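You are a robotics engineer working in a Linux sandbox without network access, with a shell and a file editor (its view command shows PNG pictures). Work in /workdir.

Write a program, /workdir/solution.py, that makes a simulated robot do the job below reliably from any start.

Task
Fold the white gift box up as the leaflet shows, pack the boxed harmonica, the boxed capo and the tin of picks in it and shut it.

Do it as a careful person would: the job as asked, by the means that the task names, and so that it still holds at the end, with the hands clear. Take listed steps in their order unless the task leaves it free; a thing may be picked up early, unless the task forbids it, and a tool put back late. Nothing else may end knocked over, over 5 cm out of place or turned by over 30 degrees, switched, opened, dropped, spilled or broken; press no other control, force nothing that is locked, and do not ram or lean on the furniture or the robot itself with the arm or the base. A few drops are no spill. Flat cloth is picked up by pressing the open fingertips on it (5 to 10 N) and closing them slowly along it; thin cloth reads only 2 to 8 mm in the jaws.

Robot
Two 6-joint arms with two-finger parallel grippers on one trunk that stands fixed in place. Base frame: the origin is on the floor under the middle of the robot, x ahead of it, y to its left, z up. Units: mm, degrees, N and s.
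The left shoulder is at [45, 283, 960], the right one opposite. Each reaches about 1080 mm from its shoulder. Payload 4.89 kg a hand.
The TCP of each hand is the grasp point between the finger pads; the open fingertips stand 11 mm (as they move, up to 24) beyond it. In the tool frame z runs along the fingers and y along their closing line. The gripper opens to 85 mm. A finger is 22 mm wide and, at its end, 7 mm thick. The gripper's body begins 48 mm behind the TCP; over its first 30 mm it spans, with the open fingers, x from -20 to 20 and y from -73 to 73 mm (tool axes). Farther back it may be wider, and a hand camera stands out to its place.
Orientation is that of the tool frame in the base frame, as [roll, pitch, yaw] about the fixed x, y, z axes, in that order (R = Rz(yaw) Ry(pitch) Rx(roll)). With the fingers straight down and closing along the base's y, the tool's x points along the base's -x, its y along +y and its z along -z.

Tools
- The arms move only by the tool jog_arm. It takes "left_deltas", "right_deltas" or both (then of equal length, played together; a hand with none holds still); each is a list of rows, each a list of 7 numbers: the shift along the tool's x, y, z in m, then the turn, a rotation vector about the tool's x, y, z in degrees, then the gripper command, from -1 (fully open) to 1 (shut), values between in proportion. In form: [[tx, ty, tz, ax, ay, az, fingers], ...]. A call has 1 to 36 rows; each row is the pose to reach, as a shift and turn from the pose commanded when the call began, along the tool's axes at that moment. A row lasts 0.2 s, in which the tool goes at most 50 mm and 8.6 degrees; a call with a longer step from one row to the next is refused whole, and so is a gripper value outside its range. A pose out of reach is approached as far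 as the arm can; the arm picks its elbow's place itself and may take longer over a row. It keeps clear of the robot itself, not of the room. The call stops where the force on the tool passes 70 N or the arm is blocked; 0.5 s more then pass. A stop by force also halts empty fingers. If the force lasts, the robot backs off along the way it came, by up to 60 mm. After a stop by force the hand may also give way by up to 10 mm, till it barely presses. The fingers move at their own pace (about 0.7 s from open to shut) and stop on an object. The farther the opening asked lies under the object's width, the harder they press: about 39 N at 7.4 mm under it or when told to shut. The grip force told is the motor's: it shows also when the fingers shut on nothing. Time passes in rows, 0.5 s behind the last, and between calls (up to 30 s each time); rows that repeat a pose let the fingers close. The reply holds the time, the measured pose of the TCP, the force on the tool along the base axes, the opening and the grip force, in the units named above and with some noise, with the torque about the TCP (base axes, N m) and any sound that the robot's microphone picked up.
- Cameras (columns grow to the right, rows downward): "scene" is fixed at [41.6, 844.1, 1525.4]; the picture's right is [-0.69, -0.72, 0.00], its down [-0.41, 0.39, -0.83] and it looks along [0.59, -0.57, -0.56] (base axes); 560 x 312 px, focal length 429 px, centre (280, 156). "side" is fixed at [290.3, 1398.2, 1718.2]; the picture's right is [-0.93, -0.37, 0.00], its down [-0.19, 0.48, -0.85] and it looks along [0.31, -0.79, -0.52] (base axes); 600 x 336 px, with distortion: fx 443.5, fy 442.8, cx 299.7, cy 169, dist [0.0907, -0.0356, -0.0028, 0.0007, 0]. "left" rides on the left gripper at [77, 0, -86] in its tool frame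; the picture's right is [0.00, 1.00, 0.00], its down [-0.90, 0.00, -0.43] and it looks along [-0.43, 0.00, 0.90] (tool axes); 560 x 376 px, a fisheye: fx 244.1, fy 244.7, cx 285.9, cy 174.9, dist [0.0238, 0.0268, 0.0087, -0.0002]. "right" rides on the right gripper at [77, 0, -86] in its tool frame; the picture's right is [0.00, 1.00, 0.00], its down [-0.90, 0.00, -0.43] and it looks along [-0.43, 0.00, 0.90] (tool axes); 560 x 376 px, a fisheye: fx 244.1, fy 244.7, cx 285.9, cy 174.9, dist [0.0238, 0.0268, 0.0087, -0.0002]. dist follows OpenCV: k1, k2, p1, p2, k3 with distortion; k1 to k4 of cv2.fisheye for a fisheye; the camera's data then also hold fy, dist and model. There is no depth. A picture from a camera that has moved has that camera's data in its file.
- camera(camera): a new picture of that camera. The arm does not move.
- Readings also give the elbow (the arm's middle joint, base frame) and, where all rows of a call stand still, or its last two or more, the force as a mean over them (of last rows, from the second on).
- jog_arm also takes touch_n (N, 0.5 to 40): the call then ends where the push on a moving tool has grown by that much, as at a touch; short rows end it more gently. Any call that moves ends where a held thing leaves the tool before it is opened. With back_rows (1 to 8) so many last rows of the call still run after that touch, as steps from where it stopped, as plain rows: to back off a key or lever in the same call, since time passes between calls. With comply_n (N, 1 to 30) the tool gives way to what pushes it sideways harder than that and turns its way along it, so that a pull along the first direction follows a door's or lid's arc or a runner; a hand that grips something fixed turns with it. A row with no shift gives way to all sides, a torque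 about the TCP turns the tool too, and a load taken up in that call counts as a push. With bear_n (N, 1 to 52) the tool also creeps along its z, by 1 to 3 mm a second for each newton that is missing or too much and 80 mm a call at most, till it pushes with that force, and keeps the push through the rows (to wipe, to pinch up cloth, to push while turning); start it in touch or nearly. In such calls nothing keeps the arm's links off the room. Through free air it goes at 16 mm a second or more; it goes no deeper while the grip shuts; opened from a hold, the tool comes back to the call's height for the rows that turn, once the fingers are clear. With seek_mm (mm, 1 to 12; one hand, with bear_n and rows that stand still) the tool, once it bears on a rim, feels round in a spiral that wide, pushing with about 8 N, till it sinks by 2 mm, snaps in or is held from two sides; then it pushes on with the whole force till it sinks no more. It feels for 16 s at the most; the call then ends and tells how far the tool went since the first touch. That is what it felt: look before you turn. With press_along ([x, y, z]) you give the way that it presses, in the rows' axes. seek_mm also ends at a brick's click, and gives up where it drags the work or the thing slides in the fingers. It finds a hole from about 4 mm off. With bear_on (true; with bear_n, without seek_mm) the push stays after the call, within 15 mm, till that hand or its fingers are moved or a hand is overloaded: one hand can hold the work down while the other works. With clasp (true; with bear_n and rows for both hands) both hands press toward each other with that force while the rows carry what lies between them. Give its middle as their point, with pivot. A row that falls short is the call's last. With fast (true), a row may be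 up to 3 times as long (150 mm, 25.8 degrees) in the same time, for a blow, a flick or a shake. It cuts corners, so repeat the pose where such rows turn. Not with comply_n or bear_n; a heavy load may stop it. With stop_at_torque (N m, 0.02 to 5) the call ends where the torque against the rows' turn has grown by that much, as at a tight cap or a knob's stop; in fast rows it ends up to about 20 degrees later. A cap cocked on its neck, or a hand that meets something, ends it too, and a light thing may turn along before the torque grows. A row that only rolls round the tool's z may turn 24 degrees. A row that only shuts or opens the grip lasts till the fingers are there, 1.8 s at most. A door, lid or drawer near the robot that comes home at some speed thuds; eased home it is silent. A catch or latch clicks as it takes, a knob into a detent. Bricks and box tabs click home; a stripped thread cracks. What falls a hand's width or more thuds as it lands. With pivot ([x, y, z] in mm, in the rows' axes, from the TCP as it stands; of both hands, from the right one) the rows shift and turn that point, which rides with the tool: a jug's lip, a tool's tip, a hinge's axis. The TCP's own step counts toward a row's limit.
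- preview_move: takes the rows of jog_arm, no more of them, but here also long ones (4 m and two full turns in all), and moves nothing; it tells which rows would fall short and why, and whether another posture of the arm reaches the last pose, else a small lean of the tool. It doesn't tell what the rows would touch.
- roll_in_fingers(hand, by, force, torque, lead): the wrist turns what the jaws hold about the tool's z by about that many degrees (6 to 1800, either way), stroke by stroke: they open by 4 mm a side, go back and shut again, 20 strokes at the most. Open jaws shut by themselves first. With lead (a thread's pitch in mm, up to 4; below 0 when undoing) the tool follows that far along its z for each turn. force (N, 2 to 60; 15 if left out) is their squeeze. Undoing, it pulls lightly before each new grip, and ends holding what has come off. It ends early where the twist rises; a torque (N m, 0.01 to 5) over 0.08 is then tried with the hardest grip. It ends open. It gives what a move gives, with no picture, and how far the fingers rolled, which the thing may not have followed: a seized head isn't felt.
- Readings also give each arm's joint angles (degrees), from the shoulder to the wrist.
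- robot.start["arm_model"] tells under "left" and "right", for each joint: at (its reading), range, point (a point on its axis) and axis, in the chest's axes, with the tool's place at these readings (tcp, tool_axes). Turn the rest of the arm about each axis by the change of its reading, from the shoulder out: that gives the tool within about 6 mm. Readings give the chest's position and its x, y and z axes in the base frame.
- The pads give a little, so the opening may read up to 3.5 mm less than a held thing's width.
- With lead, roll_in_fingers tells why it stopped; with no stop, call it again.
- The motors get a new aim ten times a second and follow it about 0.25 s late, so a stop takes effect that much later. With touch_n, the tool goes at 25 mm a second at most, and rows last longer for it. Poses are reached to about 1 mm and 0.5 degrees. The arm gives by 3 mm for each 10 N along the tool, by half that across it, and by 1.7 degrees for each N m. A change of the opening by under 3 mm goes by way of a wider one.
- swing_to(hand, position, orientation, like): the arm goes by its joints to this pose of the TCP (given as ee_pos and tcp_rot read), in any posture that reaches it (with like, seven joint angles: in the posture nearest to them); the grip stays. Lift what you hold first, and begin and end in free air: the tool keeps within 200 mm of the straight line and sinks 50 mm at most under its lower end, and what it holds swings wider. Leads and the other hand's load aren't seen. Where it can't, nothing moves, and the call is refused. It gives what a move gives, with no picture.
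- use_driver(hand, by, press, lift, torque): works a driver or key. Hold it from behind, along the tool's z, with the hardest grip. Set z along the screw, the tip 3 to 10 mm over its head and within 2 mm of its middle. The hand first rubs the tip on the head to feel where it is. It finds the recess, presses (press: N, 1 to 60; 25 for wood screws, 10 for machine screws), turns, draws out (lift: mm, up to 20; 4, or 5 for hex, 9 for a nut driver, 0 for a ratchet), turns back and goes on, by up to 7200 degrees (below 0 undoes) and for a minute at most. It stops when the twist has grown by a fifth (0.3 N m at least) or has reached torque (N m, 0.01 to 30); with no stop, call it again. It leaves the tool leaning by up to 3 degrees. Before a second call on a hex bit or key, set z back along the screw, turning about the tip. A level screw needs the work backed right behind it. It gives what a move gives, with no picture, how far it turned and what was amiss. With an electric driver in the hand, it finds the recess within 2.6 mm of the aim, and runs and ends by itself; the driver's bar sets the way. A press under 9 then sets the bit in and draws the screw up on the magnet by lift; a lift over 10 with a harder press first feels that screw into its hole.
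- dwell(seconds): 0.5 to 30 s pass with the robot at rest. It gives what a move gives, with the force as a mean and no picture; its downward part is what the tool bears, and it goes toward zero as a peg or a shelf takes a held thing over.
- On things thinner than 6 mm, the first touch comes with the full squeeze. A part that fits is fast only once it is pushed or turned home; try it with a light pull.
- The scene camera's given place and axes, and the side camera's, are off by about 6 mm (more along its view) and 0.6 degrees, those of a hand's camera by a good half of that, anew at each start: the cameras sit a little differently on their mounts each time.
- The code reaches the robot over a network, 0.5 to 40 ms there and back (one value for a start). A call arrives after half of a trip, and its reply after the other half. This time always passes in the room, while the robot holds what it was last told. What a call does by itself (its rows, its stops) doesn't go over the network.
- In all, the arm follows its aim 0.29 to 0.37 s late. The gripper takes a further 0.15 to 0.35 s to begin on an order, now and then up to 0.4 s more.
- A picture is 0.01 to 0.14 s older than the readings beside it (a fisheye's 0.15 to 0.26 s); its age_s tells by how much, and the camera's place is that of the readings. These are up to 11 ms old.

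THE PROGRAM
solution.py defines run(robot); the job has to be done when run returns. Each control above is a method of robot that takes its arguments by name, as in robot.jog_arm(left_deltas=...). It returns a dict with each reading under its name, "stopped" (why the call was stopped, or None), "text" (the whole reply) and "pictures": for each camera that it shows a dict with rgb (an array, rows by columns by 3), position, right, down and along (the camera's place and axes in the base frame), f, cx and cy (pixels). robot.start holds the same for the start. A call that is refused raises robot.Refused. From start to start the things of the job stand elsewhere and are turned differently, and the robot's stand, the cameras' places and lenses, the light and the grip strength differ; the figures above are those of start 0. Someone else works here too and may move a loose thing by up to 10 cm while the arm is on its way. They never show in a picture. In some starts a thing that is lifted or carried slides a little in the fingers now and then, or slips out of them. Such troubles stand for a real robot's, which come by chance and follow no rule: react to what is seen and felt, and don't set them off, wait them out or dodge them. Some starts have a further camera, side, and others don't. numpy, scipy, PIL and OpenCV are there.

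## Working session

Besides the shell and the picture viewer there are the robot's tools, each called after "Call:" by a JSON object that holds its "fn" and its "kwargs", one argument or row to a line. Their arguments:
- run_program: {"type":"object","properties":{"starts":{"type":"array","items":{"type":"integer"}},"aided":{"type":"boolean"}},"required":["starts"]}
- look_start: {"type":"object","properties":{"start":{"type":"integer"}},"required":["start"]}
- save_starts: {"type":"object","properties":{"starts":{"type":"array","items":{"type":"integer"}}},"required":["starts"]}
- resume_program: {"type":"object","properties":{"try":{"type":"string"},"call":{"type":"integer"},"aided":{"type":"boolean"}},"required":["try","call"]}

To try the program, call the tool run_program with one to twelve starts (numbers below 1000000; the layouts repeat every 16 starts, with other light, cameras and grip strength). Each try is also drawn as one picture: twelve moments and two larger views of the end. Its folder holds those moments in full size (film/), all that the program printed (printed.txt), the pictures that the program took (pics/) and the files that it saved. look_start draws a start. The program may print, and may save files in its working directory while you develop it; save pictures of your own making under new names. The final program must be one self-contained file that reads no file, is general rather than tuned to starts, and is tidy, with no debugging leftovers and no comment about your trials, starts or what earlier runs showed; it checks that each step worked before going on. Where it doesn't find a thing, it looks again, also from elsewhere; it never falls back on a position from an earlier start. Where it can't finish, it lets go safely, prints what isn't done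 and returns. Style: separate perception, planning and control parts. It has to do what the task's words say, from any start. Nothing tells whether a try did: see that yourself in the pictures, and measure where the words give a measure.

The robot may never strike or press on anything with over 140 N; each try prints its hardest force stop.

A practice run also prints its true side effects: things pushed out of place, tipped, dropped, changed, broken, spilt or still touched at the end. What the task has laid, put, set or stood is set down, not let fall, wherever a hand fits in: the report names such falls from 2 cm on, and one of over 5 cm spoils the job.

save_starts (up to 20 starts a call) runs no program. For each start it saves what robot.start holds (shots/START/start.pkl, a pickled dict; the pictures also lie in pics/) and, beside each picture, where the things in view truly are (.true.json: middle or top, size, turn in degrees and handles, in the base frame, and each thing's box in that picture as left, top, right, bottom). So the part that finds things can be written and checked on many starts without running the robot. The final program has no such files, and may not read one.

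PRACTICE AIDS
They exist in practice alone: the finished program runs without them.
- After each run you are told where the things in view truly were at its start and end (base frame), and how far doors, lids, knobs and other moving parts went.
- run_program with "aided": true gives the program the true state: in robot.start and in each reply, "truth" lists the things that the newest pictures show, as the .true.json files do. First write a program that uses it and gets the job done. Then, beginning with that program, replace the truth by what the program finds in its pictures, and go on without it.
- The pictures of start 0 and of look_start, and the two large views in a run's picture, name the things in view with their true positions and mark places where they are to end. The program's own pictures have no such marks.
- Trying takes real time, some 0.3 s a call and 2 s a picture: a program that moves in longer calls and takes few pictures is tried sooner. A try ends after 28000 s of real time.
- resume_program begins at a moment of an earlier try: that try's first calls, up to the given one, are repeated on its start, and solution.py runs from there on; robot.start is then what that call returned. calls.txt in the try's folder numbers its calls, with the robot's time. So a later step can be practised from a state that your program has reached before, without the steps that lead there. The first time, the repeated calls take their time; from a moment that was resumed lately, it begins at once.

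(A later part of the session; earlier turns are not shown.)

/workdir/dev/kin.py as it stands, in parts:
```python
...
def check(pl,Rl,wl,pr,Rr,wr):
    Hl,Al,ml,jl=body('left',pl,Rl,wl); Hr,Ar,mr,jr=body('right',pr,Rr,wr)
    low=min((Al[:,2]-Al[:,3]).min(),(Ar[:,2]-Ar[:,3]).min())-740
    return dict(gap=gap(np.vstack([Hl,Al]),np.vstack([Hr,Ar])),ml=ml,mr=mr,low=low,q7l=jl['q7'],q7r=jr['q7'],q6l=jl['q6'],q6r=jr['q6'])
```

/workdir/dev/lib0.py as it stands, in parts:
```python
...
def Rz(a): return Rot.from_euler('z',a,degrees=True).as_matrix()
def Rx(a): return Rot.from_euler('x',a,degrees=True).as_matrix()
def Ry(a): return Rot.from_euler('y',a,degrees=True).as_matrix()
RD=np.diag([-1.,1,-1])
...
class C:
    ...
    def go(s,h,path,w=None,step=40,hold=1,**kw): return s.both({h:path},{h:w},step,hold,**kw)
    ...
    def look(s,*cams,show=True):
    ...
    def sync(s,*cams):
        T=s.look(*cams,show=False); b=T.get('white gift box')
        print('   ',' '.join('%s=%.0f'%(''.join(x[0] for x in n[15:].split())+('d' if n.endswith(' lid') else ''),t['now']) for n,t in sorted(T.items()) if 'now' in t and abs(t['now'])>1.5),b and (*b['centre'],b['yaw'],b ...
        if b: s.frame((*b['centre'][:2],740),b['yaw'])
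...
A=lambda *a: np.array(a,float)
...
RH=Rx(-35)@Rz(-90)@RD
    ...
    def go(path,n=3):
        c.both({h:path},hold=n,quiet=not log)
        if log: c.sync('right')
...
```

```bash
cd /workdir; ls; cat dev/lib0.py; cat dev/e1.py
```

```text
dev
pics
runs
shots
solution.py
start0
v
import numpy as np, pickle, cv2
from scipy.spatial.transform import Rotation as Rot, Slerp
HANDS=('left','right')
def pose(r,h): return np.array(r[h+'_ee_pos'],float), Rot.from_euler('xyz',r[h+'_tcp_rot'],degrees=True).as_matrix()
STD=('time_s','left_','right_','chest','left joints','right joints','truth')
def extra(r): return [l for l in r['text'].split('\n') if not l.startswith(STD)]
def Rz(a): return Rot.from_euler('z',a,degrees=True).as_matrix()
def Rx(a): return Rot.from_euler('x',a,degrees=True).as_matrix()
def Ry(a): return Rot.from_euler('y',a,degrees=True).as_matrix()
RD=np.diag([-1.,1,-1])
def tiplen(w): return 11+13*np.sqrt(max(0,1-(w/85)**2))
def gcmd(w): return float(np.clip(1-2*w/85,-1,1))
class C:
    def __init__(s,robot,o=(0,0,0),yaw=0):
        s.r=robot; s.last=robot.start; s.cmd={h:pose(s.last,h) for h in HANDS}
        s.w={h:(0 if s.last[h+'_gripper_width']<1 else min(85,s.last[h+'_gripper_width'])) for h in HANDS}
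        s.frame(o,yaw); s.L=24
    def frame(s,o,yaw): s.o=np.array(o,float); s.B=Rz(yaw)
    def tip(s,h):
        p,R=pose(s.last,h); return s.B.T@(p+R[:,2]*s.L-s.o)
    def force(s,h): return s.B.T@np.array(s.last.get(h+'_mean force',s.last[h+'_wrist_force']))
    def rows(s,h,path,step,w):
        p0,R0=s.cmd[h]; out=[]; pp,Rp=p0,R0
        for wp in path:
            R=s.B@wp[1]; p=s.o+s.B@np.array(wp[0],float)-R[:,2]*s.L
            if len(wp)>2: w=wp[2]
            rv=Rot.from_matrix(Rp.T@R).as_rotvec(degrees=True)
            n=int(max(np.linalg.norm(p-pp)/step,np.linalg.norm(rv)/8.3))+1
            for k in range(1,n+1):
                out.append((pp+(p-pp)*k/n,Rp@Rot.from_rotvec(rv*k/n,degrees=True).as_matrix(),w))
            pp,Rp=p,R
        return out
    def go(s,h,path,w=None,step=40,hold=1,**kw): return s.both({h:path},{h:w},step,hold,**kw)
    def both(s,paths,ws={},step=40,hold=1,quiet=False,**kw):
        P={h:s.rows(h,paths[h],step,s.w[h] if ws.get(h) is None else ws[h]) for h in paths}
        n=max(len(v) for v in P.values())+hold
        for h in P: P[h]+=[P[h][-1]]*(n-len(P[h]))
        worst={}
        for k in list(range(0,n,2))+[n-1]:
            q=[P[h][k] if h in P else (*s.cmd[h],s.w[h]) for h in HANDS]
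            d=check(*q[0],*q[1])
            for key in ('gap','ml','mr','low'): worst[key]=min(worst.get(key,1e9),round(d[key]))
        if min(worst.values())<12: print('  !!',worst)
        if worst['gap']<-3 or worst['low']<0: raise RuntimeError('collision')
        for i in range(0,n,36):
            a={}
            for h in P:
                p0,R0=s.cmd[h]
                a[h+'_deltas']=[[*(R0.T@(p-p0)/1000),*Rot.from_matrix(R0.T@R).as_rotvec(degrees=True),gcmd(w)] for p,R,w in P[h][i:i+36]]
                a[h+'_deltas']=[[float(x) for x in r] for r in a[h+'_deltas']]
            r=s.last=s.r.jog_arm(**a,**kw)
            bad=r['stopped'] or 'out of reach' in r['text'] or 'bear_n' in kw
            for h in P:
                p,R,w=P[h][min(n,i+36)-1]; s.w[h]=w
                s.cmd[h]=pose(r,h) if bad else (p,R)
            if r['stopped']: break
        if not quiet:
          for h in P:
            print('%.1f'%r['time_s'],h,'want',np.round(paths[h][-1][0],1),'tip',s.tip(h).round(1),'F',s.force(h).round(1),'w',r[h+'_gripper_width'],[e[:150] for e in extra(r)])
        return r
    def dwell(s,t=.5):
        s.last=r=s.r.dwell(seconds=t); print('dwell',r['time_s'],[(s.tip(h).round(1).tolist(),s.force(h).round(2).tolist()) for h in HANDS],extra(r))
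    def look(s,*cams,show=True):
        T={}
        for c in cams:
            r=s.r.camera(camera=c)
            tr=r.get('truth') or []
            if isinstance(tr,dict): tr=tr['things']
            for t in tr: T[t['name']]=t
        s.T=T
        if show: print('   truth',{n[15:]:t['now'] for n,t in T.items() if 'now' in t and abs(t['now'])>.5},[(T[n]['centre'],T[n]['yaw'],T[n]['tilt']) for n in ['white gift box'] if n in T])
        return T
    def sync(s,*cams):
        T=s.look(*cams,show=False); b=T.get('white gift box')
        print('   ',' '.join('%s=%.0f'%(''.join(x[0] for x in n[15:].split())+('d' if n.endswith(' lid') else ''),t['now']) for n,t in sorted(T.items()) if 'now' in t and abs(t['now'])>1.5),b and (*b['centre'],b['yaw'],b['tilt']))
        if b: s.frame((*b['centre'][:2],740),b['yaw'])
np.set_printoptions(suppress=True)
A=lambda *a: np.array(a,float)
UP=A(0,0,1)
def cs(d): return np.cos(np.radians(d)),np.sin(np.radians(d))
def hold(c,h,p,R,n=45,via=[]):
    p=A(*p)
    c.both({h:via+[(p+50*UP,R),(p+12*UP,R)]},{h:0},quiet=True)
    c.both({h:[(p-6*UP,R)]},touch_n=3,step=6,hold=0,quiet=True)
    c.go(h,[(c.tip(h),R)],hold=16,bear_n=n,bear_on=True,press_along=[float(x) for x in R.T@-UP])
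def edge_lift(c,h,H,u,L,R,F=16,hs=11,steps=(3,7,12,18,24,30,37,44),via=[],F2=None):
    H=A(*H); u=A(*u); p=H+u*(L+hs+5); p[2]=0
    c.both({h:via+[(p+40*UP,R),(p+9*UP,R)]},{h:0},quiet=True)
    c.both({h:[(p-3*UP,R)]},touch_n=3,step=4,hold=0,quiet=True)
    p[2]=c.tip(h)[2]; p-=u*(5+F*.3); p0=p.copy(); log=[]
    for k in range(5):
        c.both({h:[(p,R)]},hold=3,quiet=True); f=c.force(h)@u
        if f>F-1.5: break
        p=p-u*(F-f)*.4
    rad=lambda t:u*cs(t)[0]+UP*cs(t)[1]
    log.append(round(f,1)); a=0
    for t in steps:
        want=F2 if F2 and t>26 else F
        p=p+L*(rad(t)-rad(a))-rad(t)*np.clip((want-f)*.3,-1,2); a=t
        c.both({h:[(p,R)]},hold=3,quiet=True); v=c.force(h); f=v@rad(t)
        log.append((round(f,1),round(-v@rad(t+90),1)))
        if f<2: break
    print('lift',' '.join(str(np.round(x,1).tolist()) for x in log))
    c.both({h:[(p+u*(F*.45+6)-UP*3,R),(p0+u*(F*.45+8)+UP*10,R)]},quiet=True)
def against(P,n,R,w=0):
    """tip place at which the finger ends just touch the plane (P, outward n) at P"""
    pts=np.array([(x,s*(w/2+y),z) for x in (-11,11) for s in (-1,1) for y,z in ((6.5,0),(11,-6))])@R.T
    d=pts@n; wt=np.exp(-(d-d.min())/1.0); k=wt@pts/wt.sum()
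    return P-k+n*(k@n-d.min())
def tl(w): return 11+57*(np.sqrt(1-(w/114-.1045)**2)-.766)
def mix(Ra,Rb,f): return Ra@Rot.from_rotvec(Rot.from_matrix(Ra.T@Rb).as_rotvec()*np.clip(f,0,1)).as_matrix()

RH=Rx(-35)@Rz(-90)@RD
def wall_tip(H,u,L,th,hs=11,r=42):
    co,si=cs(th)
    if th<=90: return A(*H)+A(*u)*((L-1.5)*co+1.4*si+hs)+UP*max(3,L*si-10)
    return A(*H)+A(*u)*(r*co+1.4*si+hs)+UP*(r*si-1.4*co+1)
def side(c,s,wait=30):
    R=Rx(20)@Ry(-5 if s>0 else 0)@RD
    H=(81.5*s,5,1.4); u=(s,0,0)
    edge_lift(c,'right',H,u,51.2,R,via=[(A(s*150,5,110),R)]); c.sync('right')
    c.go('right',[(wall_tip(H,u,51.2,0)+A(*u)*4,R)]+[(wall_tip(H,u,51.2,t),R) for t in list(range(10,141,10))+[148,155]],hold=4)
    c.r.dwell(seconds=30); c.last=c.r.dwell(seconds=30); c.sync('right')
    c.both({'right':[(wall_tip(H,u,51.2,t),R) for t in range(130,59,-10)]+[(A(s*125,5,110),R)]},quiet=True)
def ear_tip(s,e,phi,R,r=34):
    co,si=cs(phi); d=A(-s*si,e*co,0); n=A(s*co,e*si,0); m=R.T@n
    return A(s*81.5,e*83,7.5)+d*r+n*(1.4+11*abs(m[0])+8.5*abs(m[1]))
def ear(c,h,s,e,top=160):
    R=Ry(-4*s)@Rx(-24*e)@RD
    p=A(s*115,e*116,10)
    c.go(h,[(p+UP*100,R),(p,R)]+[(ear_tip(s,e,t,R),R) for t in np.linspace(0,top,11)],hold=4)
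    q=ear_tip(s,e,62,R)
    c.both({h:[(ear_tip(s,e,t,R),R) for t in np.linspace(top,62,6)]+[(q+UP*85,R)]},quiet=True)
def yz(a,r=1): co,si=cs(a); return A(0,-co,si)*r
def front_point(th,rho,d):
    """outer-face point d from crease 2, and the outward normal"""
    P=A(0,-86.5,1.4)+yz(th,53)+yz(th+rho*.55,6.8)+yz(th+rho,d-6.8); n=yz(th+rho-90)
    return P+1.4*n,n
def roll(c,log=True):
    h='right'; Rb=RD; W=44
    def at(p,w): return (p+A(0,-w/2,-(24-tl(w))),Rb,w)     # p: end of the leading pad
    def tip(th,rho):
        if th+rho<=90:
            P,n=front_point(th,rho,55); p=P+A(0,-11,-18); p[2]=max(p[2],1.5); return p
        return against(*front_point(th,rho,43),Rb)
    def go(path,n=3):
        c.both({h:path},hold=n,quiet=not log)
        if log: c.sync('right')
    c.both({h:[at(A(0,-216,30),W),at(A(0,-216,12),W),at(A(0,-212,1.5),W)]},quiet=True)
    go([at(tip(*a),W) for a in [(3,18),(8,28),(12,40),(15,50),(18,60),(22,68),(30,72),(40,75),(50,78),(60,81),(70,84),(78,87),(85,90)]])
    go([at(A(0,-45,z),W) for z in (52,44,36)])
    go([at(A(0,-45,z),W) for z in (28,18,8)])
    def shut(ws):
        path=[]
        for a,b in zip(ws,ws[1:]):
            p=at(A(0,-88.5+(a+b)/4+b/2,8),b)[0]; path+=[(p,Rb,a),(p,Rb,b)]
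        go(path)
    shut((44,37,30)); shut((30,24,18)); shut((18,12))
    go([(A(0,-83,8),Rb,12),(A(0,-83,8),Rb,3)],4)
    go([(A(0,-83,4),Rb,3)],4)
    go([(A(0,-83,4),Rb,24)])
    go([(A(0,-83,110),Rb,24)])
def run(robot):
    c=C(robot,(757,-102,740),1.2)
    R=Rz(90)@RD
    edge_lift(c,'right',(0,-139.5,1.4),(0,-1,0),55,R,F=12,F2=14,via=[(A(0,-200,120),R)]); c.sync('right')
    roll(c); c.look('scene','side','left',show=False)
```

```bash
cd /workdir; cat dev/kin.py; cat dev/mk; cat dev/mock.py; cat dev/m.py; cat dev/cam.py; cat dev/p
```

```text
import numpy as np
from scipy.spatial.distance import cdist
def seg(a,b,r,n=None):
    n=n or int(np.linalg.norm(np.subtract(b,a))/(r*.5))+2
    return np.c_[np.linspace(a,b,n),np.full(n,r)]
def hand_spheres(w=0):
    # tool frame, z measured from the TCP (closed tip at +24)
    L=11+13*np.sqrt(max(0,1-(w/85)**2)); S=[]
    for s in (-1,1):
        y=s*(w/2+3.3)
        for x in (-7.7,0,7.7):
            S.append(seg((x,y,L-3.3),(x,y,L-36),3.3,8))
            S.append(seg((x*.8,y+s*3,L-10),(x*.8,y+s*3,L-36),4.7,6))
        S.append(seg((0,s*(w/2+15),L-48),(0,s*(50+w/9),-66),14,5))
        S.append(seg((0,s*(50+w/9),-66),(0,s*25,-80),17,4))
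    S.append(seg((0,0,-66),(0,0,-90),20,3))
    S.append(seg((0,0,-110),(0,0,-142),38,3))
    S.append(seg((-42,0,-92),(-42,0,-115),15,3))
    S.append(seg((82,0,-100),(45,0,-125),21,4))
    return np.vstack(S)
def arm(h,p,R):
    """TCP pose -> (spheres of links, reach margin, joints dict)"""
    s=1 if h=='left' else -1
    J1=np.array([60,420.*s,960]); z=R[:,2]; W=p-242*z
    d=(W-J1)[:2]; D=np.linalg.norm(d)
    q1=np.arctan2(d[1],d[0])+s*np.arcsin(134/D)
    f=np.array([np.cos(q1),np.sin(q1),0]); n=np.array([-f[1],f[0],0]); inb=-s*n
    a6=np.cross(z,n); a6/=np.linalg.norm(a6)
    W2=W-100*a6; W1=W2-127*inb
    u=(W1-J1)@f; v=W1[2]-960; r=np.hypot(u,v); margin=817-r; rr=min(r,816.9)
    A=np.arctan2(v,u)+np.arccos((425**2+rr**2-392**2)/(2*425*rr))
    E=J1+425*(np.cos(A)*f+np.sin(A)*np.array([0,0,1]))
    S=[seg(J1+138*inb,E+138*inb,58),seg(E+150*inb,E-10*inb,60),seg(E+7*inb,W1,42),seg(W1-15*inb,W2,42),seg(W2-15*a6,W,42),seg(W-15*z,p-150*z,40)]
    q7=np.degrees(np.arctan2(R[:,1]@a6,-R[:,0]@a6))
    return np.vstack(S),margin,dict(q1=np.degrees(q1),q7=q7,q6=np.degrees(np.arccos(z@n)),E=E)
def body(h,p,R,w=0):
    H=hand_spheres(w); H=np.c_[H[:,:3]@R.T+p,H[:,3]]
    A,m,j=arm(h,p,R); return H,A,m,j
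def gap(A,B): return (cdist(A[:,:3],B[:,:3])-A[:,3][:,None]-B[:,3][None]).min()
def check(pl,Rl,wl,pr,Rr,wr):
    Hl,Al,ml,jl=body('left',pl,Rl,wl); Hr,Ar,mr,jr=body('right',pr,Rr,wr)
    low=min((Al[:,2]-Al[:,3]).min(),(Ar[:,2]-Ar[:,3]).min())-740
    return dict(gap=gap(np.vstack([Hl,Al]),np.vstack([Hr,Ar])),ml=ml,mr=mr,low=low,q7l=jl['q7'],q7r=jr['q7'],q6l=jl['q6'],q6r=jr['q6'])
#!/bin/bash
cd /workdir; cat dev/kin.py dev/lib0.py dev/${1:-e1}.py > solution.py; python3 dev/mock.py 2>&1 | grep -v "want\|truth" | tail -${2:-12}
# dry run: no physics, catches slips of the pen and hand-to-hand clearance
import sys,pickle,numpy as np,runpy
from scipy.spatial.transform import Rotation as Rot
class Mock:
    class Refused(Exception): pass
    def __init__(s,st): s.start=st; s.s={k:v for k,v in st.items() if k!='pictures'}
    def jog_arm(s,**k):
        r=dict(s.s); r['text']=''; r['stopped']=None
        for h in ('left','right'):
            d=k.get(h+'_deltas')
            if d:
                assert len(d)<=36
                a=np.array([[0]*6]+[x[:6] for x in d]); assert np.linalg.norm(np.diff(a[:,:3],axis=0),axis=1).max()<=.05
                R=Rot.from_euler('xyz',r[h+'_tcp_rot'],degrees=True)
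                r[h+'_ee_pos']=list(np.array(r[h+'_ee_pos'])+R.apply(d[-1][:3])*1000)
                r[h+'_tcp_rot']=list((R*Rot.from_rotvec(d[-1][3:6],degrees=True)).as_euler('xyz',degrees=True))
                r[h+'_gripper_width']=(1-d[-1][6])*42.5
        s.s=r; return r
    def dwell(s,seconds): return s.s
    def camera(s,camera): return dict(truth=[],pictures=s.start['pictures'])
if __name__=='__main__':
    runpy.run_path('/workdir/solution.py')['run'](Mock(pickle.load(open('/workdir/shots/3/start.pkl','rb'))))
#!/usr/bin/env python3
# montage: m.py run pattern cols [scale] [last n] [crop x0 y0 x1 y1]
import sys,glob,cv2,numpy as np,os
run=sys.argv[1]
d=sorted(glob.glob('/workdir/runs/*'),key=lambda s:int(os.path.basename(s).split('_')[0]))[-1] if run=='-' else glob.glob('/workdir/runs/%03d_*'%int(run))[0]
fs=[]
for p in sys.argv[2].split(','): fs+=glob.glob(d+'/'+(p if '/' in p else 'pics/'+p)+'.png')
fs=sorted(set(fs))
cols=int(sys.argv[3]); sc=float(sys.argv[4]) if len(sys.argv)>4 else 1
if len(sys.argv)>5:
    a=sys.argv[5].split(':'); fs=fs[slice(*[int(x) if x else None for x in a])]
ims=[]
for f in fs:
    im=cv2.imread(f)
    if len(sys.argv)>6:
        x0,y0,x1,y1=map(int,sys.argv[6:10]); im=im[y0:y1,x0:x1]
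    im=cv2.resize(im,None,fx=sc,fy=sc,interpolation=cv2.INTER_CUBIC if sc>1 else cv2.INTER_AREA)
    cv2.putText(im,os.path.basename(f)[:-4],(3,14),0,0.5,(0,255,0),1); ims.append(im)
h=max(i.shape[0] for i in ims); w=max(i.shape[1] for i in ims)
ims=[cv2.copyMakeBorder(i,0,h-i.shape[0],0,w-i.shape[1],0) for i in ims]
while len(ims)%cols: ims.append(ims[0]*0)
cv2.imwrite('/workdir/v/a.png',np.vstack([np.hstack(ims[i:i+cols]) for i in range(0,len(ims),cols)]))
print(d,len(fs))
import numpy as np, cv2, json
def cam_axes(c): return np.array([c['right'],c['down'],c['along']],float)
def project(c,P):
    P=np.asarray(P,float); q=(P-np.asarray(c['position']))@cam_axes(c).T
    f=c['f']; fy=c.get('fy',f); m=c.get('model')
    if m=='fisheye':
        r=np.hypot(q[...,0],q[...,1])+1e-9; th=np.arctan2(r,q[...,2]); k=c['dist']
        td=th*(1+k[0]*th**2+k[1]*th**4+k[2]*th**6+k[3]*th**8)
        x=q[...,0]/r*td; y=q[...,1]/r*td
    else:
        x=q[...,0]/q[...,2]; y=q[...,1]/q[...,2]
        if m:
            k1,k2,p1,p2,k3=c['dist']; r2=x*x+y*y; g=1+k1*r2+k2*r2**2+k3*r2**3
            x,y=x*g+2*p1*x*y+p2*(r2+2*x*x), y*g+p1*(r2+2*y*y)+2*p2*x*y
    return np.stack([c['cx']+f*x,c['cy']+fy*y],-1)
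def rays(c,uv):
    uv=np.asarray(uv,float).reshape(-1,1,2); f=c['f']; fy=c.get('fy',f)
    K=np.array([[f,0,c['cx']],[0,fy,c['cy']],[0,0,1]]); m=c.get('model')
    if m=='fisheye': n=cv2.fisheye.undistortPoints(uv,K,np.array(c['dist'],float))
    else: n=cv2.undistortPoints(uv,K,np.array(c['dist'],float) if m else None)
    d=np.c_[n.reshape(-1,2),np.ones(len(uv))]@cam_axes(c)
    return d/np.linalg.norm(d,axis=1)[:,None]
def onplane(c,uv,z):
    d=rays(c,uv); p=np.asarray(c['position'],float)
    return p+d*((z-p[2])/d[:,2])[:,None]
def tri(cs,uvs):
    A=np.zeros((3,3)); b=np.zeros(3)
    for c,uv in zip(cs,uvs):
        d=rays(c,uv)[0]; M=np.eye(3)-np.outer(d,d); A+=M; b+=M@np.asarray(c['position'])
    return np.linalg.solve(A,b)
def load(png):
    c=json.load(open(png[:-4]+'.json')); c['rgb']=cv2.imread(png)[:,:,::-1]; return c
def rect(c,o,ex,ey,w,h,s):
    u,v=np.meshgrid(np.arange(int(w*s))/s,np.arange(int(h*s))/s)
    P=np.asarray(o)+u[...,None]*np.asarray(ex)+v[...,None]*np.asarray(ey)
    uv=project(c,P).astype(np.float32)
    return cv2.remap(np.ascontiguousarray(c['rgb']),uv[...,0],uv[...,1],cv2.INTER_CUBIC)
#!/bin/bash
d=$(ls -d /workdir/runs/*/ | tail -1); echo $d; cut -c1-${1:-260} $d/printed.txt
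```

Call:
{"fn": "resume_program", "kwargs": {
  "try": "runs/029_start3",
  "call": 33,
  "aided": true
}}

```text
start 3: the program ran to its end; ended at 234 s after 37 calls; force stops 0; side effects: fan box is still touched; picture: runs/030_start3/film.png
truly, at the start (base frame, mm): white gift box middle [755.0, -102.0, 741.0], turned 2.0 degrees; boxed harmonica middle [786.0, 318.0, 750.0], turned -90.0 degrees; white gift box inside top [755.0, -100.0, 743.0], turned 2.0 degrees; boxed capo middle [643.0, -340.0, 749.0], turned 12.0 degrees; tin of picks middle [680.0, 300.0, 748.0], turned 13.0 degrees; white gift box lid flap middle [746.0, 223.0, 741.0], turned to -0.0 degrees (shut 90.0, open 0.0); white gift box lid middle [749.0, 119.0, 741.0], turned to 0.0 degrees (shut 90.0, open 0.0); white gift box left lid wing middle [651.0, 120.0, 741.0], turned to 0.0 degrees (shut 90.0, open 0.0); white gift box left front ear middle [650.0, -217.0, 741.0], turned to -0.0 degrees (shut 90.0, open 0.0); white gift box right lid wing middle [846.0, 125.0, 741.0], turned to 0.0 degrees (shut 90.0, open 0.0); white gift box wall top middle [759.0, -245.0, 741.0], turned to -0.0 degrees (shut 90.0, open 0.0); white gift box inner wall middle [760.0, -274.0, 741.0], turned to -0.0 degrees (shut 90.0, open 0.0); white gift box front wall middle [758.0, -215.0, 741.0], turned to -0.0 degrees (shut 90.0, open 0.0); white gift box left side middle [647.0, -105.0, 741.0], turned to -0.0 degrees (shut 90.0, open 0.0); white gift box back wall middle [752.0, 11.0, 741.0], turned to -0.0 degrees (shut 90.0, open 0.0); white gift box left back ear middle [644.0, 8.0, 741.0], turned to 0.0 degrees (shut 90.0, open 0.0)
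truly, at the end (base frame, mm): white gift box middle [758.0, -101.0, 741.0], turned 1.0 degrees; boxed harmonica middle [786.0, 318.0, 750.0], turned -90.0 degrees; white gift box inside top [758.0, -100.0, 743.0], turned 1.0 degrees; boxed capo middle [643.0, -340.0, 749.0], turned 12.0 degrees; white gift box back wall middle [757.0, 12.0, 742.0], turned to 0.5 degrees (shut 90.0, open 0.0); white gift box inner wall middle [759.0, -198.0, 801.0], turned to 70.5 degrees (shut 90.0, open 0.0); white gift box right side middle [840.0, -100.0, 768.0], turned to 88.0 degrees (shut 90.0, open 0.0); white gift box left side middle [675.0, -102.0, 768.0], turned to 88.1 degrees (shut 90.0, open 0.0); white gift box wall top middle [759.0, -221.0, 787.0], turned to 31.5 degrees (shut 90.0, open 0.0); white gift box right back ear middle [848.0, 11.0, 768.0], turned to -17.1 degrees (shut 90.0, open 0.0); white gift box left back ear middle [664.0, 8.0, 767.0], turned to -19.8 degrees (shut 90.0, open 0.0); white gift box front wall middle [759.0, -204.0, 762.0], turned to 51.8 degrees (shut 90.0, open 0.0); white gift box right front ear middle [812.0, -186.0, 769.0], turned to 85.8 degrees (shut 90.0, open 0.0); white gift box left front ear middle [706.0, -187.0, 769.0], turned to 85.8 degrees (shut 90.0, open 0.0); white gift box lid middle [755.0, 120.0, 742.0], turned to -0.6 degrees (shut 90.0, open 0.0); white gift box right lid wing middle [853.0, 124.0, 742.0], turned to -0.0 degrees (shut 90.0, open 0.0)
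truly, parts that move: white gift box lid flap turns from 90 (shut) to 0 (open) degrees: -0 at the start, -0 to -0 on the way, -0 at the end; white gift box lid turns from 90 (shut) to 0 (open) degrees: 0 at the start, -0.6 to 0 on the way, -0.6 at the end; white gift box left lid wing turns from 90 (shut) to 0 (open) degrees: 0 at the start, 0 to 0 on the way, 0 at the end; white gift box left front ear turns from 90 (shut) to 0 (open) degrees: -0 at the start, -39.5 to 158.1 on the way, 85.8 at the end; white gift box right lid wing turns from 90 (shut) to 0 (open) degrees: 0 at the start, 0 to 0 on the way, -0 at the end; white gift box wall top turns from 90 (shut) to 0 (open) degrees: -0 at the start, -0.1 to 58.8 on the way, 31.5 at the end; white gift box inner wall turns from 90 (shut) to 0 (open) degrees: -0 at the start, -0 to 121.6 on the way, 70.5 at the end; white gift box front wall turns from 90 (shut) to 0 (open) degrees: -0 at the start, -0.1 to 90.8 on the way, 51.8 at the end
lift 16.8 [14.8, 0.5] [13.9, 1.3] [10.4, 1.4] [11.7, 2.1] [12.4, 2.5] [11.3, 3.1] [12.5, 2.6] [10.5, 2.5]
    iw=12 lbe=-20 lfe=84 ls=86 rbe=-17 rfe=84 rs=85 wt=7 (757.0, -101.0, 741.0, 1.0, 0)
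214.4 right want [  0.  -75.8  61.9] tip [ -1.1 -74.1  61.9] F [ 1.3 -0.5  3.8] w 45.1 []
    fw=91 iw=49 lbe=-20 lfe=92 ls=85 rbe=-17 rfe=92 rs=84 wt=32 (758.0, -101.0, 741.0, 1.0, 0)
216.2 right want [  0. -67.  34.] tip [ -1.1 -66.9  37.4] F [-2.8 -6.3 10.4] w 46.9 []
    fw=91 iw=67 lbe=-20 lfe=96 ls=85 rbe=-17 rfe=94 rs=85 wt=51 (758.0, -101.0, 741.0, 1.0, 0)
218.8 right want [  0. -67.   6.] tip [ -0.5 -68.8  11.9] F [-4.7 -8.9 17.8] w 49.2 []
    fw=90 iw=105 lbe=-20 lfe=91 ls=86 rbe=-17 rfe=91 rs=86 wt=48 (758.0, -101.0, 741.0, 1.0, 0)
222.1 right want [  0.  -71.8   7.6] tip [ -0.7 -72.6   9.1] F [-0.9 -7.8  7.7] w 34.1 ['stopped in row 7 (right hand): the held thing left the tool; the commanded pose is now the measured one']
    fw=88 iw=107 lbe=-20 lfe=89 ls=88 rbe=-17 rfe=90 rs=88 wt=42 (758.0, -101.0, 741.0, 1.0, 0)
223.3 right want [  0.  -78.    8.3] tip [  0.4 -77.1   9.6] F [ 1.2 -0.5  0.4] w 22.0 ['stopped in row 3 (right hand): the held thing left the tool; the commanded pose is now the measured one']
    fw=90 iw=120 lbe=-20 lfe=90 ls=88 rbe=-17 rfe=90 rs=88 wt=43 (758.0, -101.0, 741.0, 1.0, 0)
225.5 right want [  0.  -81.    8.3] tip [ -0.2 -81.4   7.7] F [ 0.5 -3.2 -0.3] w 13.6 []
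    fw=90 iw=122 lbe=-20 lfe=90 ls=88 rbe=-17 rfe=90 rs=88 wt=52 (758.0, -101.0, 741.0, 1.0, 0)
227.8 right want [  0. -83.   8.] tip [ -0.5 -83.6   7.4] F [-1.6 -1.9  0.3] w 9.4 []
    fw=90 iw=121 lbe=-20 lfe=90 ls=88 rbe=-17 rfe=90 rs=88 wt=58 (758.0, -101.0, 741.0, 1.0, 0)
229.5 right want [  0. -83.   4.] tip [ -0.4 -83.6   7.4] F [-4.  -2.5  6.4] w 9.4 []
    fw=90 iw=121 lbe=-20 lfe=90 ls=88 rbe=-17 rfe=90 rs=88 wt=59 (758.0, -101.0, 741.0, 1.0, 0)
231.7 right want [  0. -83.   4.] tip [ -0.3 -83.6   7.7] F [-0.   1.5  1.1] w 24.3 []
    fw=90 iw=118 lbe=-20 lfe=90 ls=88 rbe=-17 rfe=90 rs=88 wt=52 (758.0, -101.0, 741.0, 1.0, 0)
233.6 right want [  0. -83. 110.] tip [ -0.4 -81.9 110.4] F [-0.1 -0.2  0.5] w 23.9 []
    fw=52 iw=70 lbe=-20 lfe=86 ls=88 rbe=-17 rfe=86 rs=88 wt=32 (758.0, -101.0, 741.0, 1.0, 0)
```

```bash
cd /workdir; tail -22 runs/030_start3/calls.txt | cut -c1-150; python3 dev/m.py 30 '*right*' 3 0.9 -9:
```

```text
49 214.4 s camera
50 216.2 s jog_arm
51 216.2 s camera
52 218.8 s jog_arm
53 218.9 s camera
54 222.1 s jog_arm
55 222.1 s camera
56 223.3 s jog_arm
57 223.3 s camera
58 225.5 s jog_arm
59 225.6 s camera
60 227.8 s jog_arm
61 227.8 s camera
62 229.5 s jog_arm
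63 229.5 s camera
64 231.7 s jog_arm
65 231.8 s camera
66 233.6 s jog_arm
67 233.6 s camera
68 233.7 s camera
69 233.7 s camera
70 233.7 s camera
/workdir/runs/030_start3 9
```

View /workdir/v/a.png

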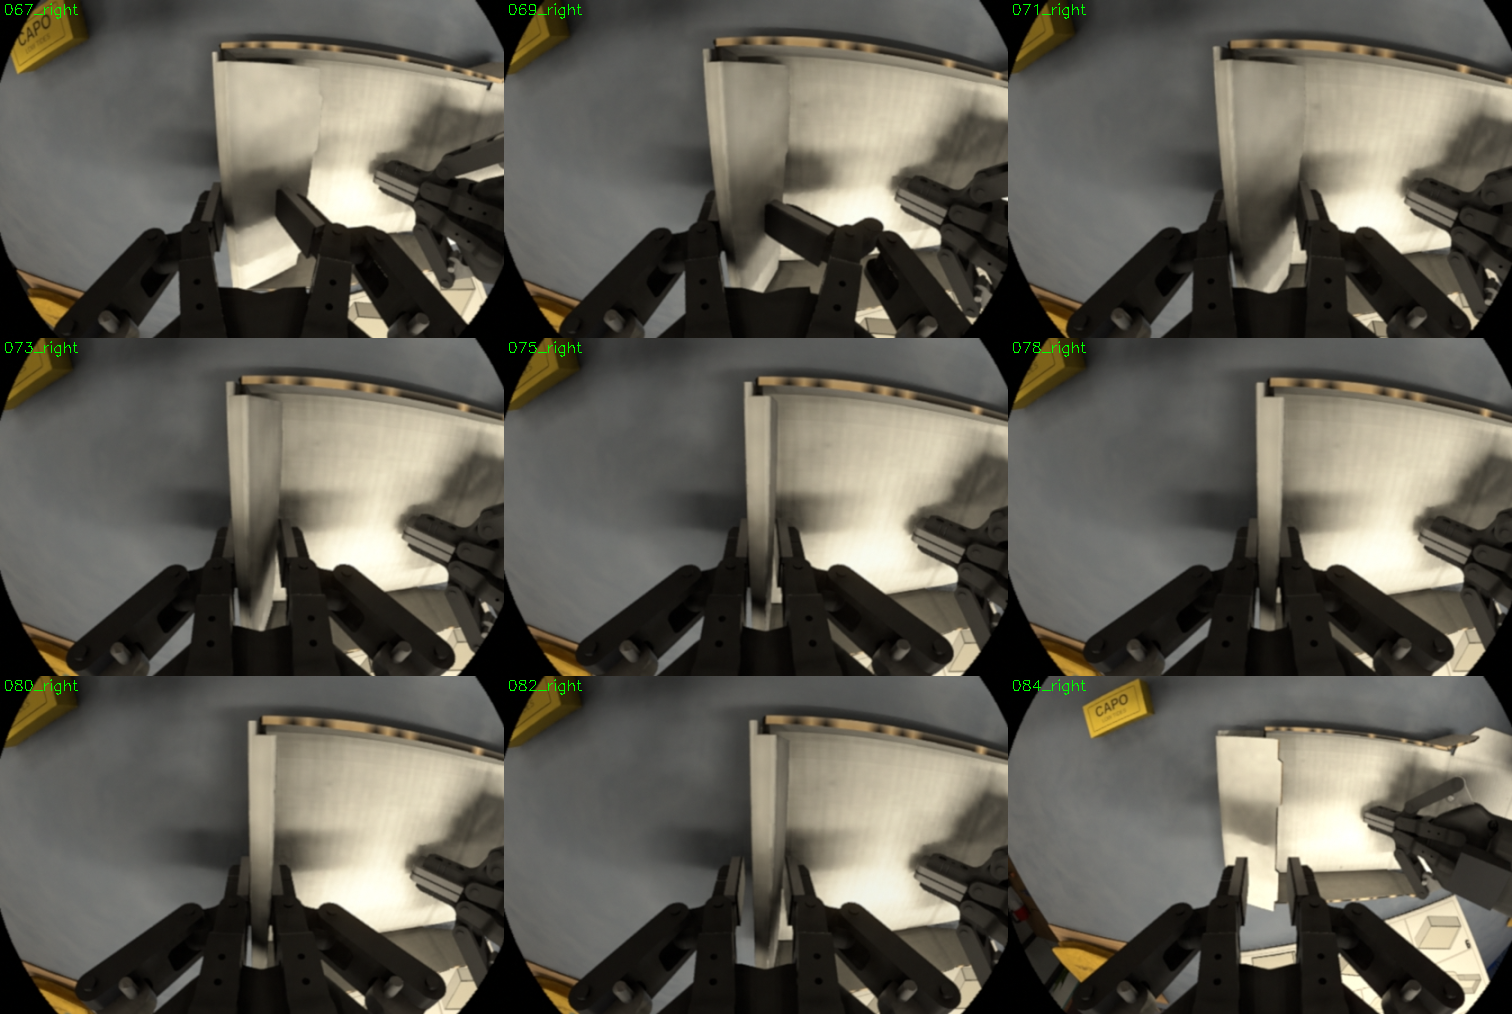

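```bash
cd /workdir; cat > /tmp/t.py <<'E'
import sys; exec(open('/workdir/dev/kin.py').read()+open('/workdir/dev/lib0.py').read())
o=A(758,-101,740)
def P(t,R): return o+A(*t)-R[:,2]*24
for x in (45,60):
  for ay in (0,10,20):
    for ax in (-15,-25,-35):
      for rz in (-90,0):
        R=Ry(ay)@Rx(ax)@Rz(rz)@RD
        d=check(P((x,-83,60),R),R,0,P((0,-83,7),RD),RD,9)
        print(x,ay,ax,rz,{k:round(d[k]) for k in ('gap','ml','mr','low')})
E
python3 /tmp/t.py
```

```text
45 0 -15 -90 {'gap': -31, 'ml': 6, 'mr': 190, 'low': 141}
45 0 -15 0 {'gap': -22, 'ml': 6, 'mr': 190, 'low': 141}
45 0 -25 -90 {'gap': -17, 'ml': 32, 'mr': 190, 'low': 141}
45 0 -25 0 {'gap': -26, 'ml': 32, 'mr': 190, 'low': 141}
45 0 -35 -90 {'gap': -14, 'ml': 54, 'mr': 190, 'low': 141}
45 0 -35 0 {'gap': -17, 'ml': 54, 'mr': 190, 'low': 141}
45 10 -15 -90 {'gap': -29, 'ml': -31, 'mr': 190, 'low': 141}
45 10 -15 0 {'gap': -27, 'ml': -31, 'mr': 190, 'low': 141}
45 10 -25 -90 {'gap': -15, 'ml': -3, 'mr': 190, 'low': 141}
45 10 -25 0 {'gap': -15, 'ml': -3, 'mr': 190, 'low': 141}
45 10 -35 -90 {'gap': -3, 'ml': 23, 'mr': 190, 'low': 141}
45 10 -35 0 {'gap': -9, 'ml': 23, 'mr': 190, 'low': 141}
45 20 -15 -90 {'gap': -19, 'ml': -70, 'mr': 190, 'low': 141}
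45 20 -15 0 {'gap': -28, 'ml': -70, 'mr': 190, 'low': 141}
45 20 -25 -90 {'gap': -9, 'ml': -39, 'mr': 190, 'low': 141}
45 20 -25 0 {'gap': -8, 'ml': -39, 'mr': 190, 'low': 141}
45 20 -35 -90 {'gap': 2, 'ml': -9, 'mr': 190, 'low': 141}
45 20 -35 0 {'gap': -1, 'ml': -9, 'mr': 190, 'low': 141}
60 0 -15 -90 {'gap': -29, 'ml': -6, 'mr': 190, 'low': 141}
60 0 -15 0 {'gap': -25, 'ml': -6, 'mr': 190, 'low': 141}
60 0 -25 -90 {'gap': -16, 'ml': 19, 'mr': 190, 'low': 141}
60 0 -25 0 {'gap': -11, 'ml': 19, 'mr': 190, 'low': 141}
60 0 -35 -90 {'gap': -2, 'ml': 41, 'mr': 190, 'low': 141}
60 0 -35 0 {'gap': -7, 'ml': 41, 'mr': 190, 'low': 141}
60 10 -15 -90 {'gap': -20, 'ml': -44, 'mr': 190, 'low': 141}
60 10 -15 0 {'gap': -28, 'ml': -44, 'mr': 190, 'low': 141}
60 10 -25 -90 {'gap': -9, 'ml': -16, 'mr': 190, 'low': 141}
60 10 -25 0 {'gap': -8, 'ml': -16, 'mr': 190, 'low': 141}
60 10 -35 -90 {'gap': 2, 'ml': 10, 'mr': 190, 'low': 141}
60 10 -35 0 {'gap': 3, 'ml': 10, 'mr': 190, 'low': 141}
60 20 -15 -90 {'gap': -8, 'ml': -83, 'mr': 190, 'low': 141}
60 20 -15 0 {'gap': -21, 'ml': -83, 'mr': 190, 'low': 141}
60 20 -25 -90 {'gap': 0, 'ml': -52, 'mr': 190, 'low': 141}
60 20 -25 0 {'gap': -4, 'ml': -52, 'mr': 190, 'low': 141}
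60 20 -35 -90 {'gap': 8, 'ml': -23, 'mr': 190, 'low': 141}
60 20 -35 0 {'gap': 12, 'ml': -23, 'mr': 190, 'low': 141}
```

```bash
cd /workdir; cat > /tmp/t.py <<'E'
import sys; exec(open('/workdir/dev/kin.py').read()+open('/workdir/dev/lib0.py').read())
o=A(758,-101,740)
def P(t,R): return o+A(*t)-R[:,2]*24
for x,R in ((-10,Ry(45)@RD),(10,Ry(-45)@Rz(180)@RD),(-60,Ry(-45)@RD)):
        d=check(P((0,30,3),RH),RH,0,P((x,-83,18),R),R,9)
        print(x,{k:round(d[k]) for k in d})
E
python3 /tmp/t.py
cat > dev/e1.py <<'E'
def run(robot):
    c=C(robot,(758,-101,740),1.0); h='right'
    c.w[h]=3
    c.go(h,[(A(0,-83,8),RD,13)])
    R=Ry(45)@RD
    c.go(h,[(A(-10,-83,24),Ry(10)@RD),(A(-10,-83,26),R)]); c.sync('right','scene','left')
    for z in (22,19,16,13):
        c.go(h,[(A(-10,-83,z),R)],hold=3); c.sync('right')
    c.look('left','scene',show=False)
    c.go(h,[(A(-10,-83,13),R,30)]); c.sync('right')
    c.go(h,[(A(-10,-83,90),R)]); c.sync('right','left','scene')
E
dev/mk
```

```text
-10 {'gap': 74, 'ml': 151, 'mr': -11, 'low': 101, 'q7l': 71, 'q7r': 5, 'q6l': 123, 'q6r': 85}
10 {'gap': 74, 'ml': 151, 'mr': 326, 'low': 84, 'q7l': 71, 'q7r': -172, 'q6l': 123, 'q6r': 98}
-60 {'gap': 101, 'ml': 151, 'mr': 390, 'low': 84, 'q7l': 71, 'q7r': 9, 'q6l': 123, 'q6r': 99}
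  !! {'gap': 333, 'ml': 194, 'mr': -14, 'low': 105}
     None
  !! {'gap': 333, 'ml': 194, 'mr': -14, 'low': 102}
     None
  !! {'gap': 334, 'ml': 194, 'mr': -13, 'low': 99}
     None
  !! {'gap': 334, 'ml': 194, 'mr': -13, 'low': 96}
     None
  !! {'gap': 334, 'ml': 194, 'mr': -13, 'low': 96}
     None
  !! {'gap': 319, 'ml': 194, 'mr': -22, 'low': 135}
     None
```

```bash
cd /workdir; sed -i 's/Ry(45)/Ry(-45)/; s/Ry(10)/Ry(-10)/; s/A(-10,/A(0,/g' dev/e1.py; dev/mk
```

```text
     None
     None
     None
     None
     None
     None
     None
```

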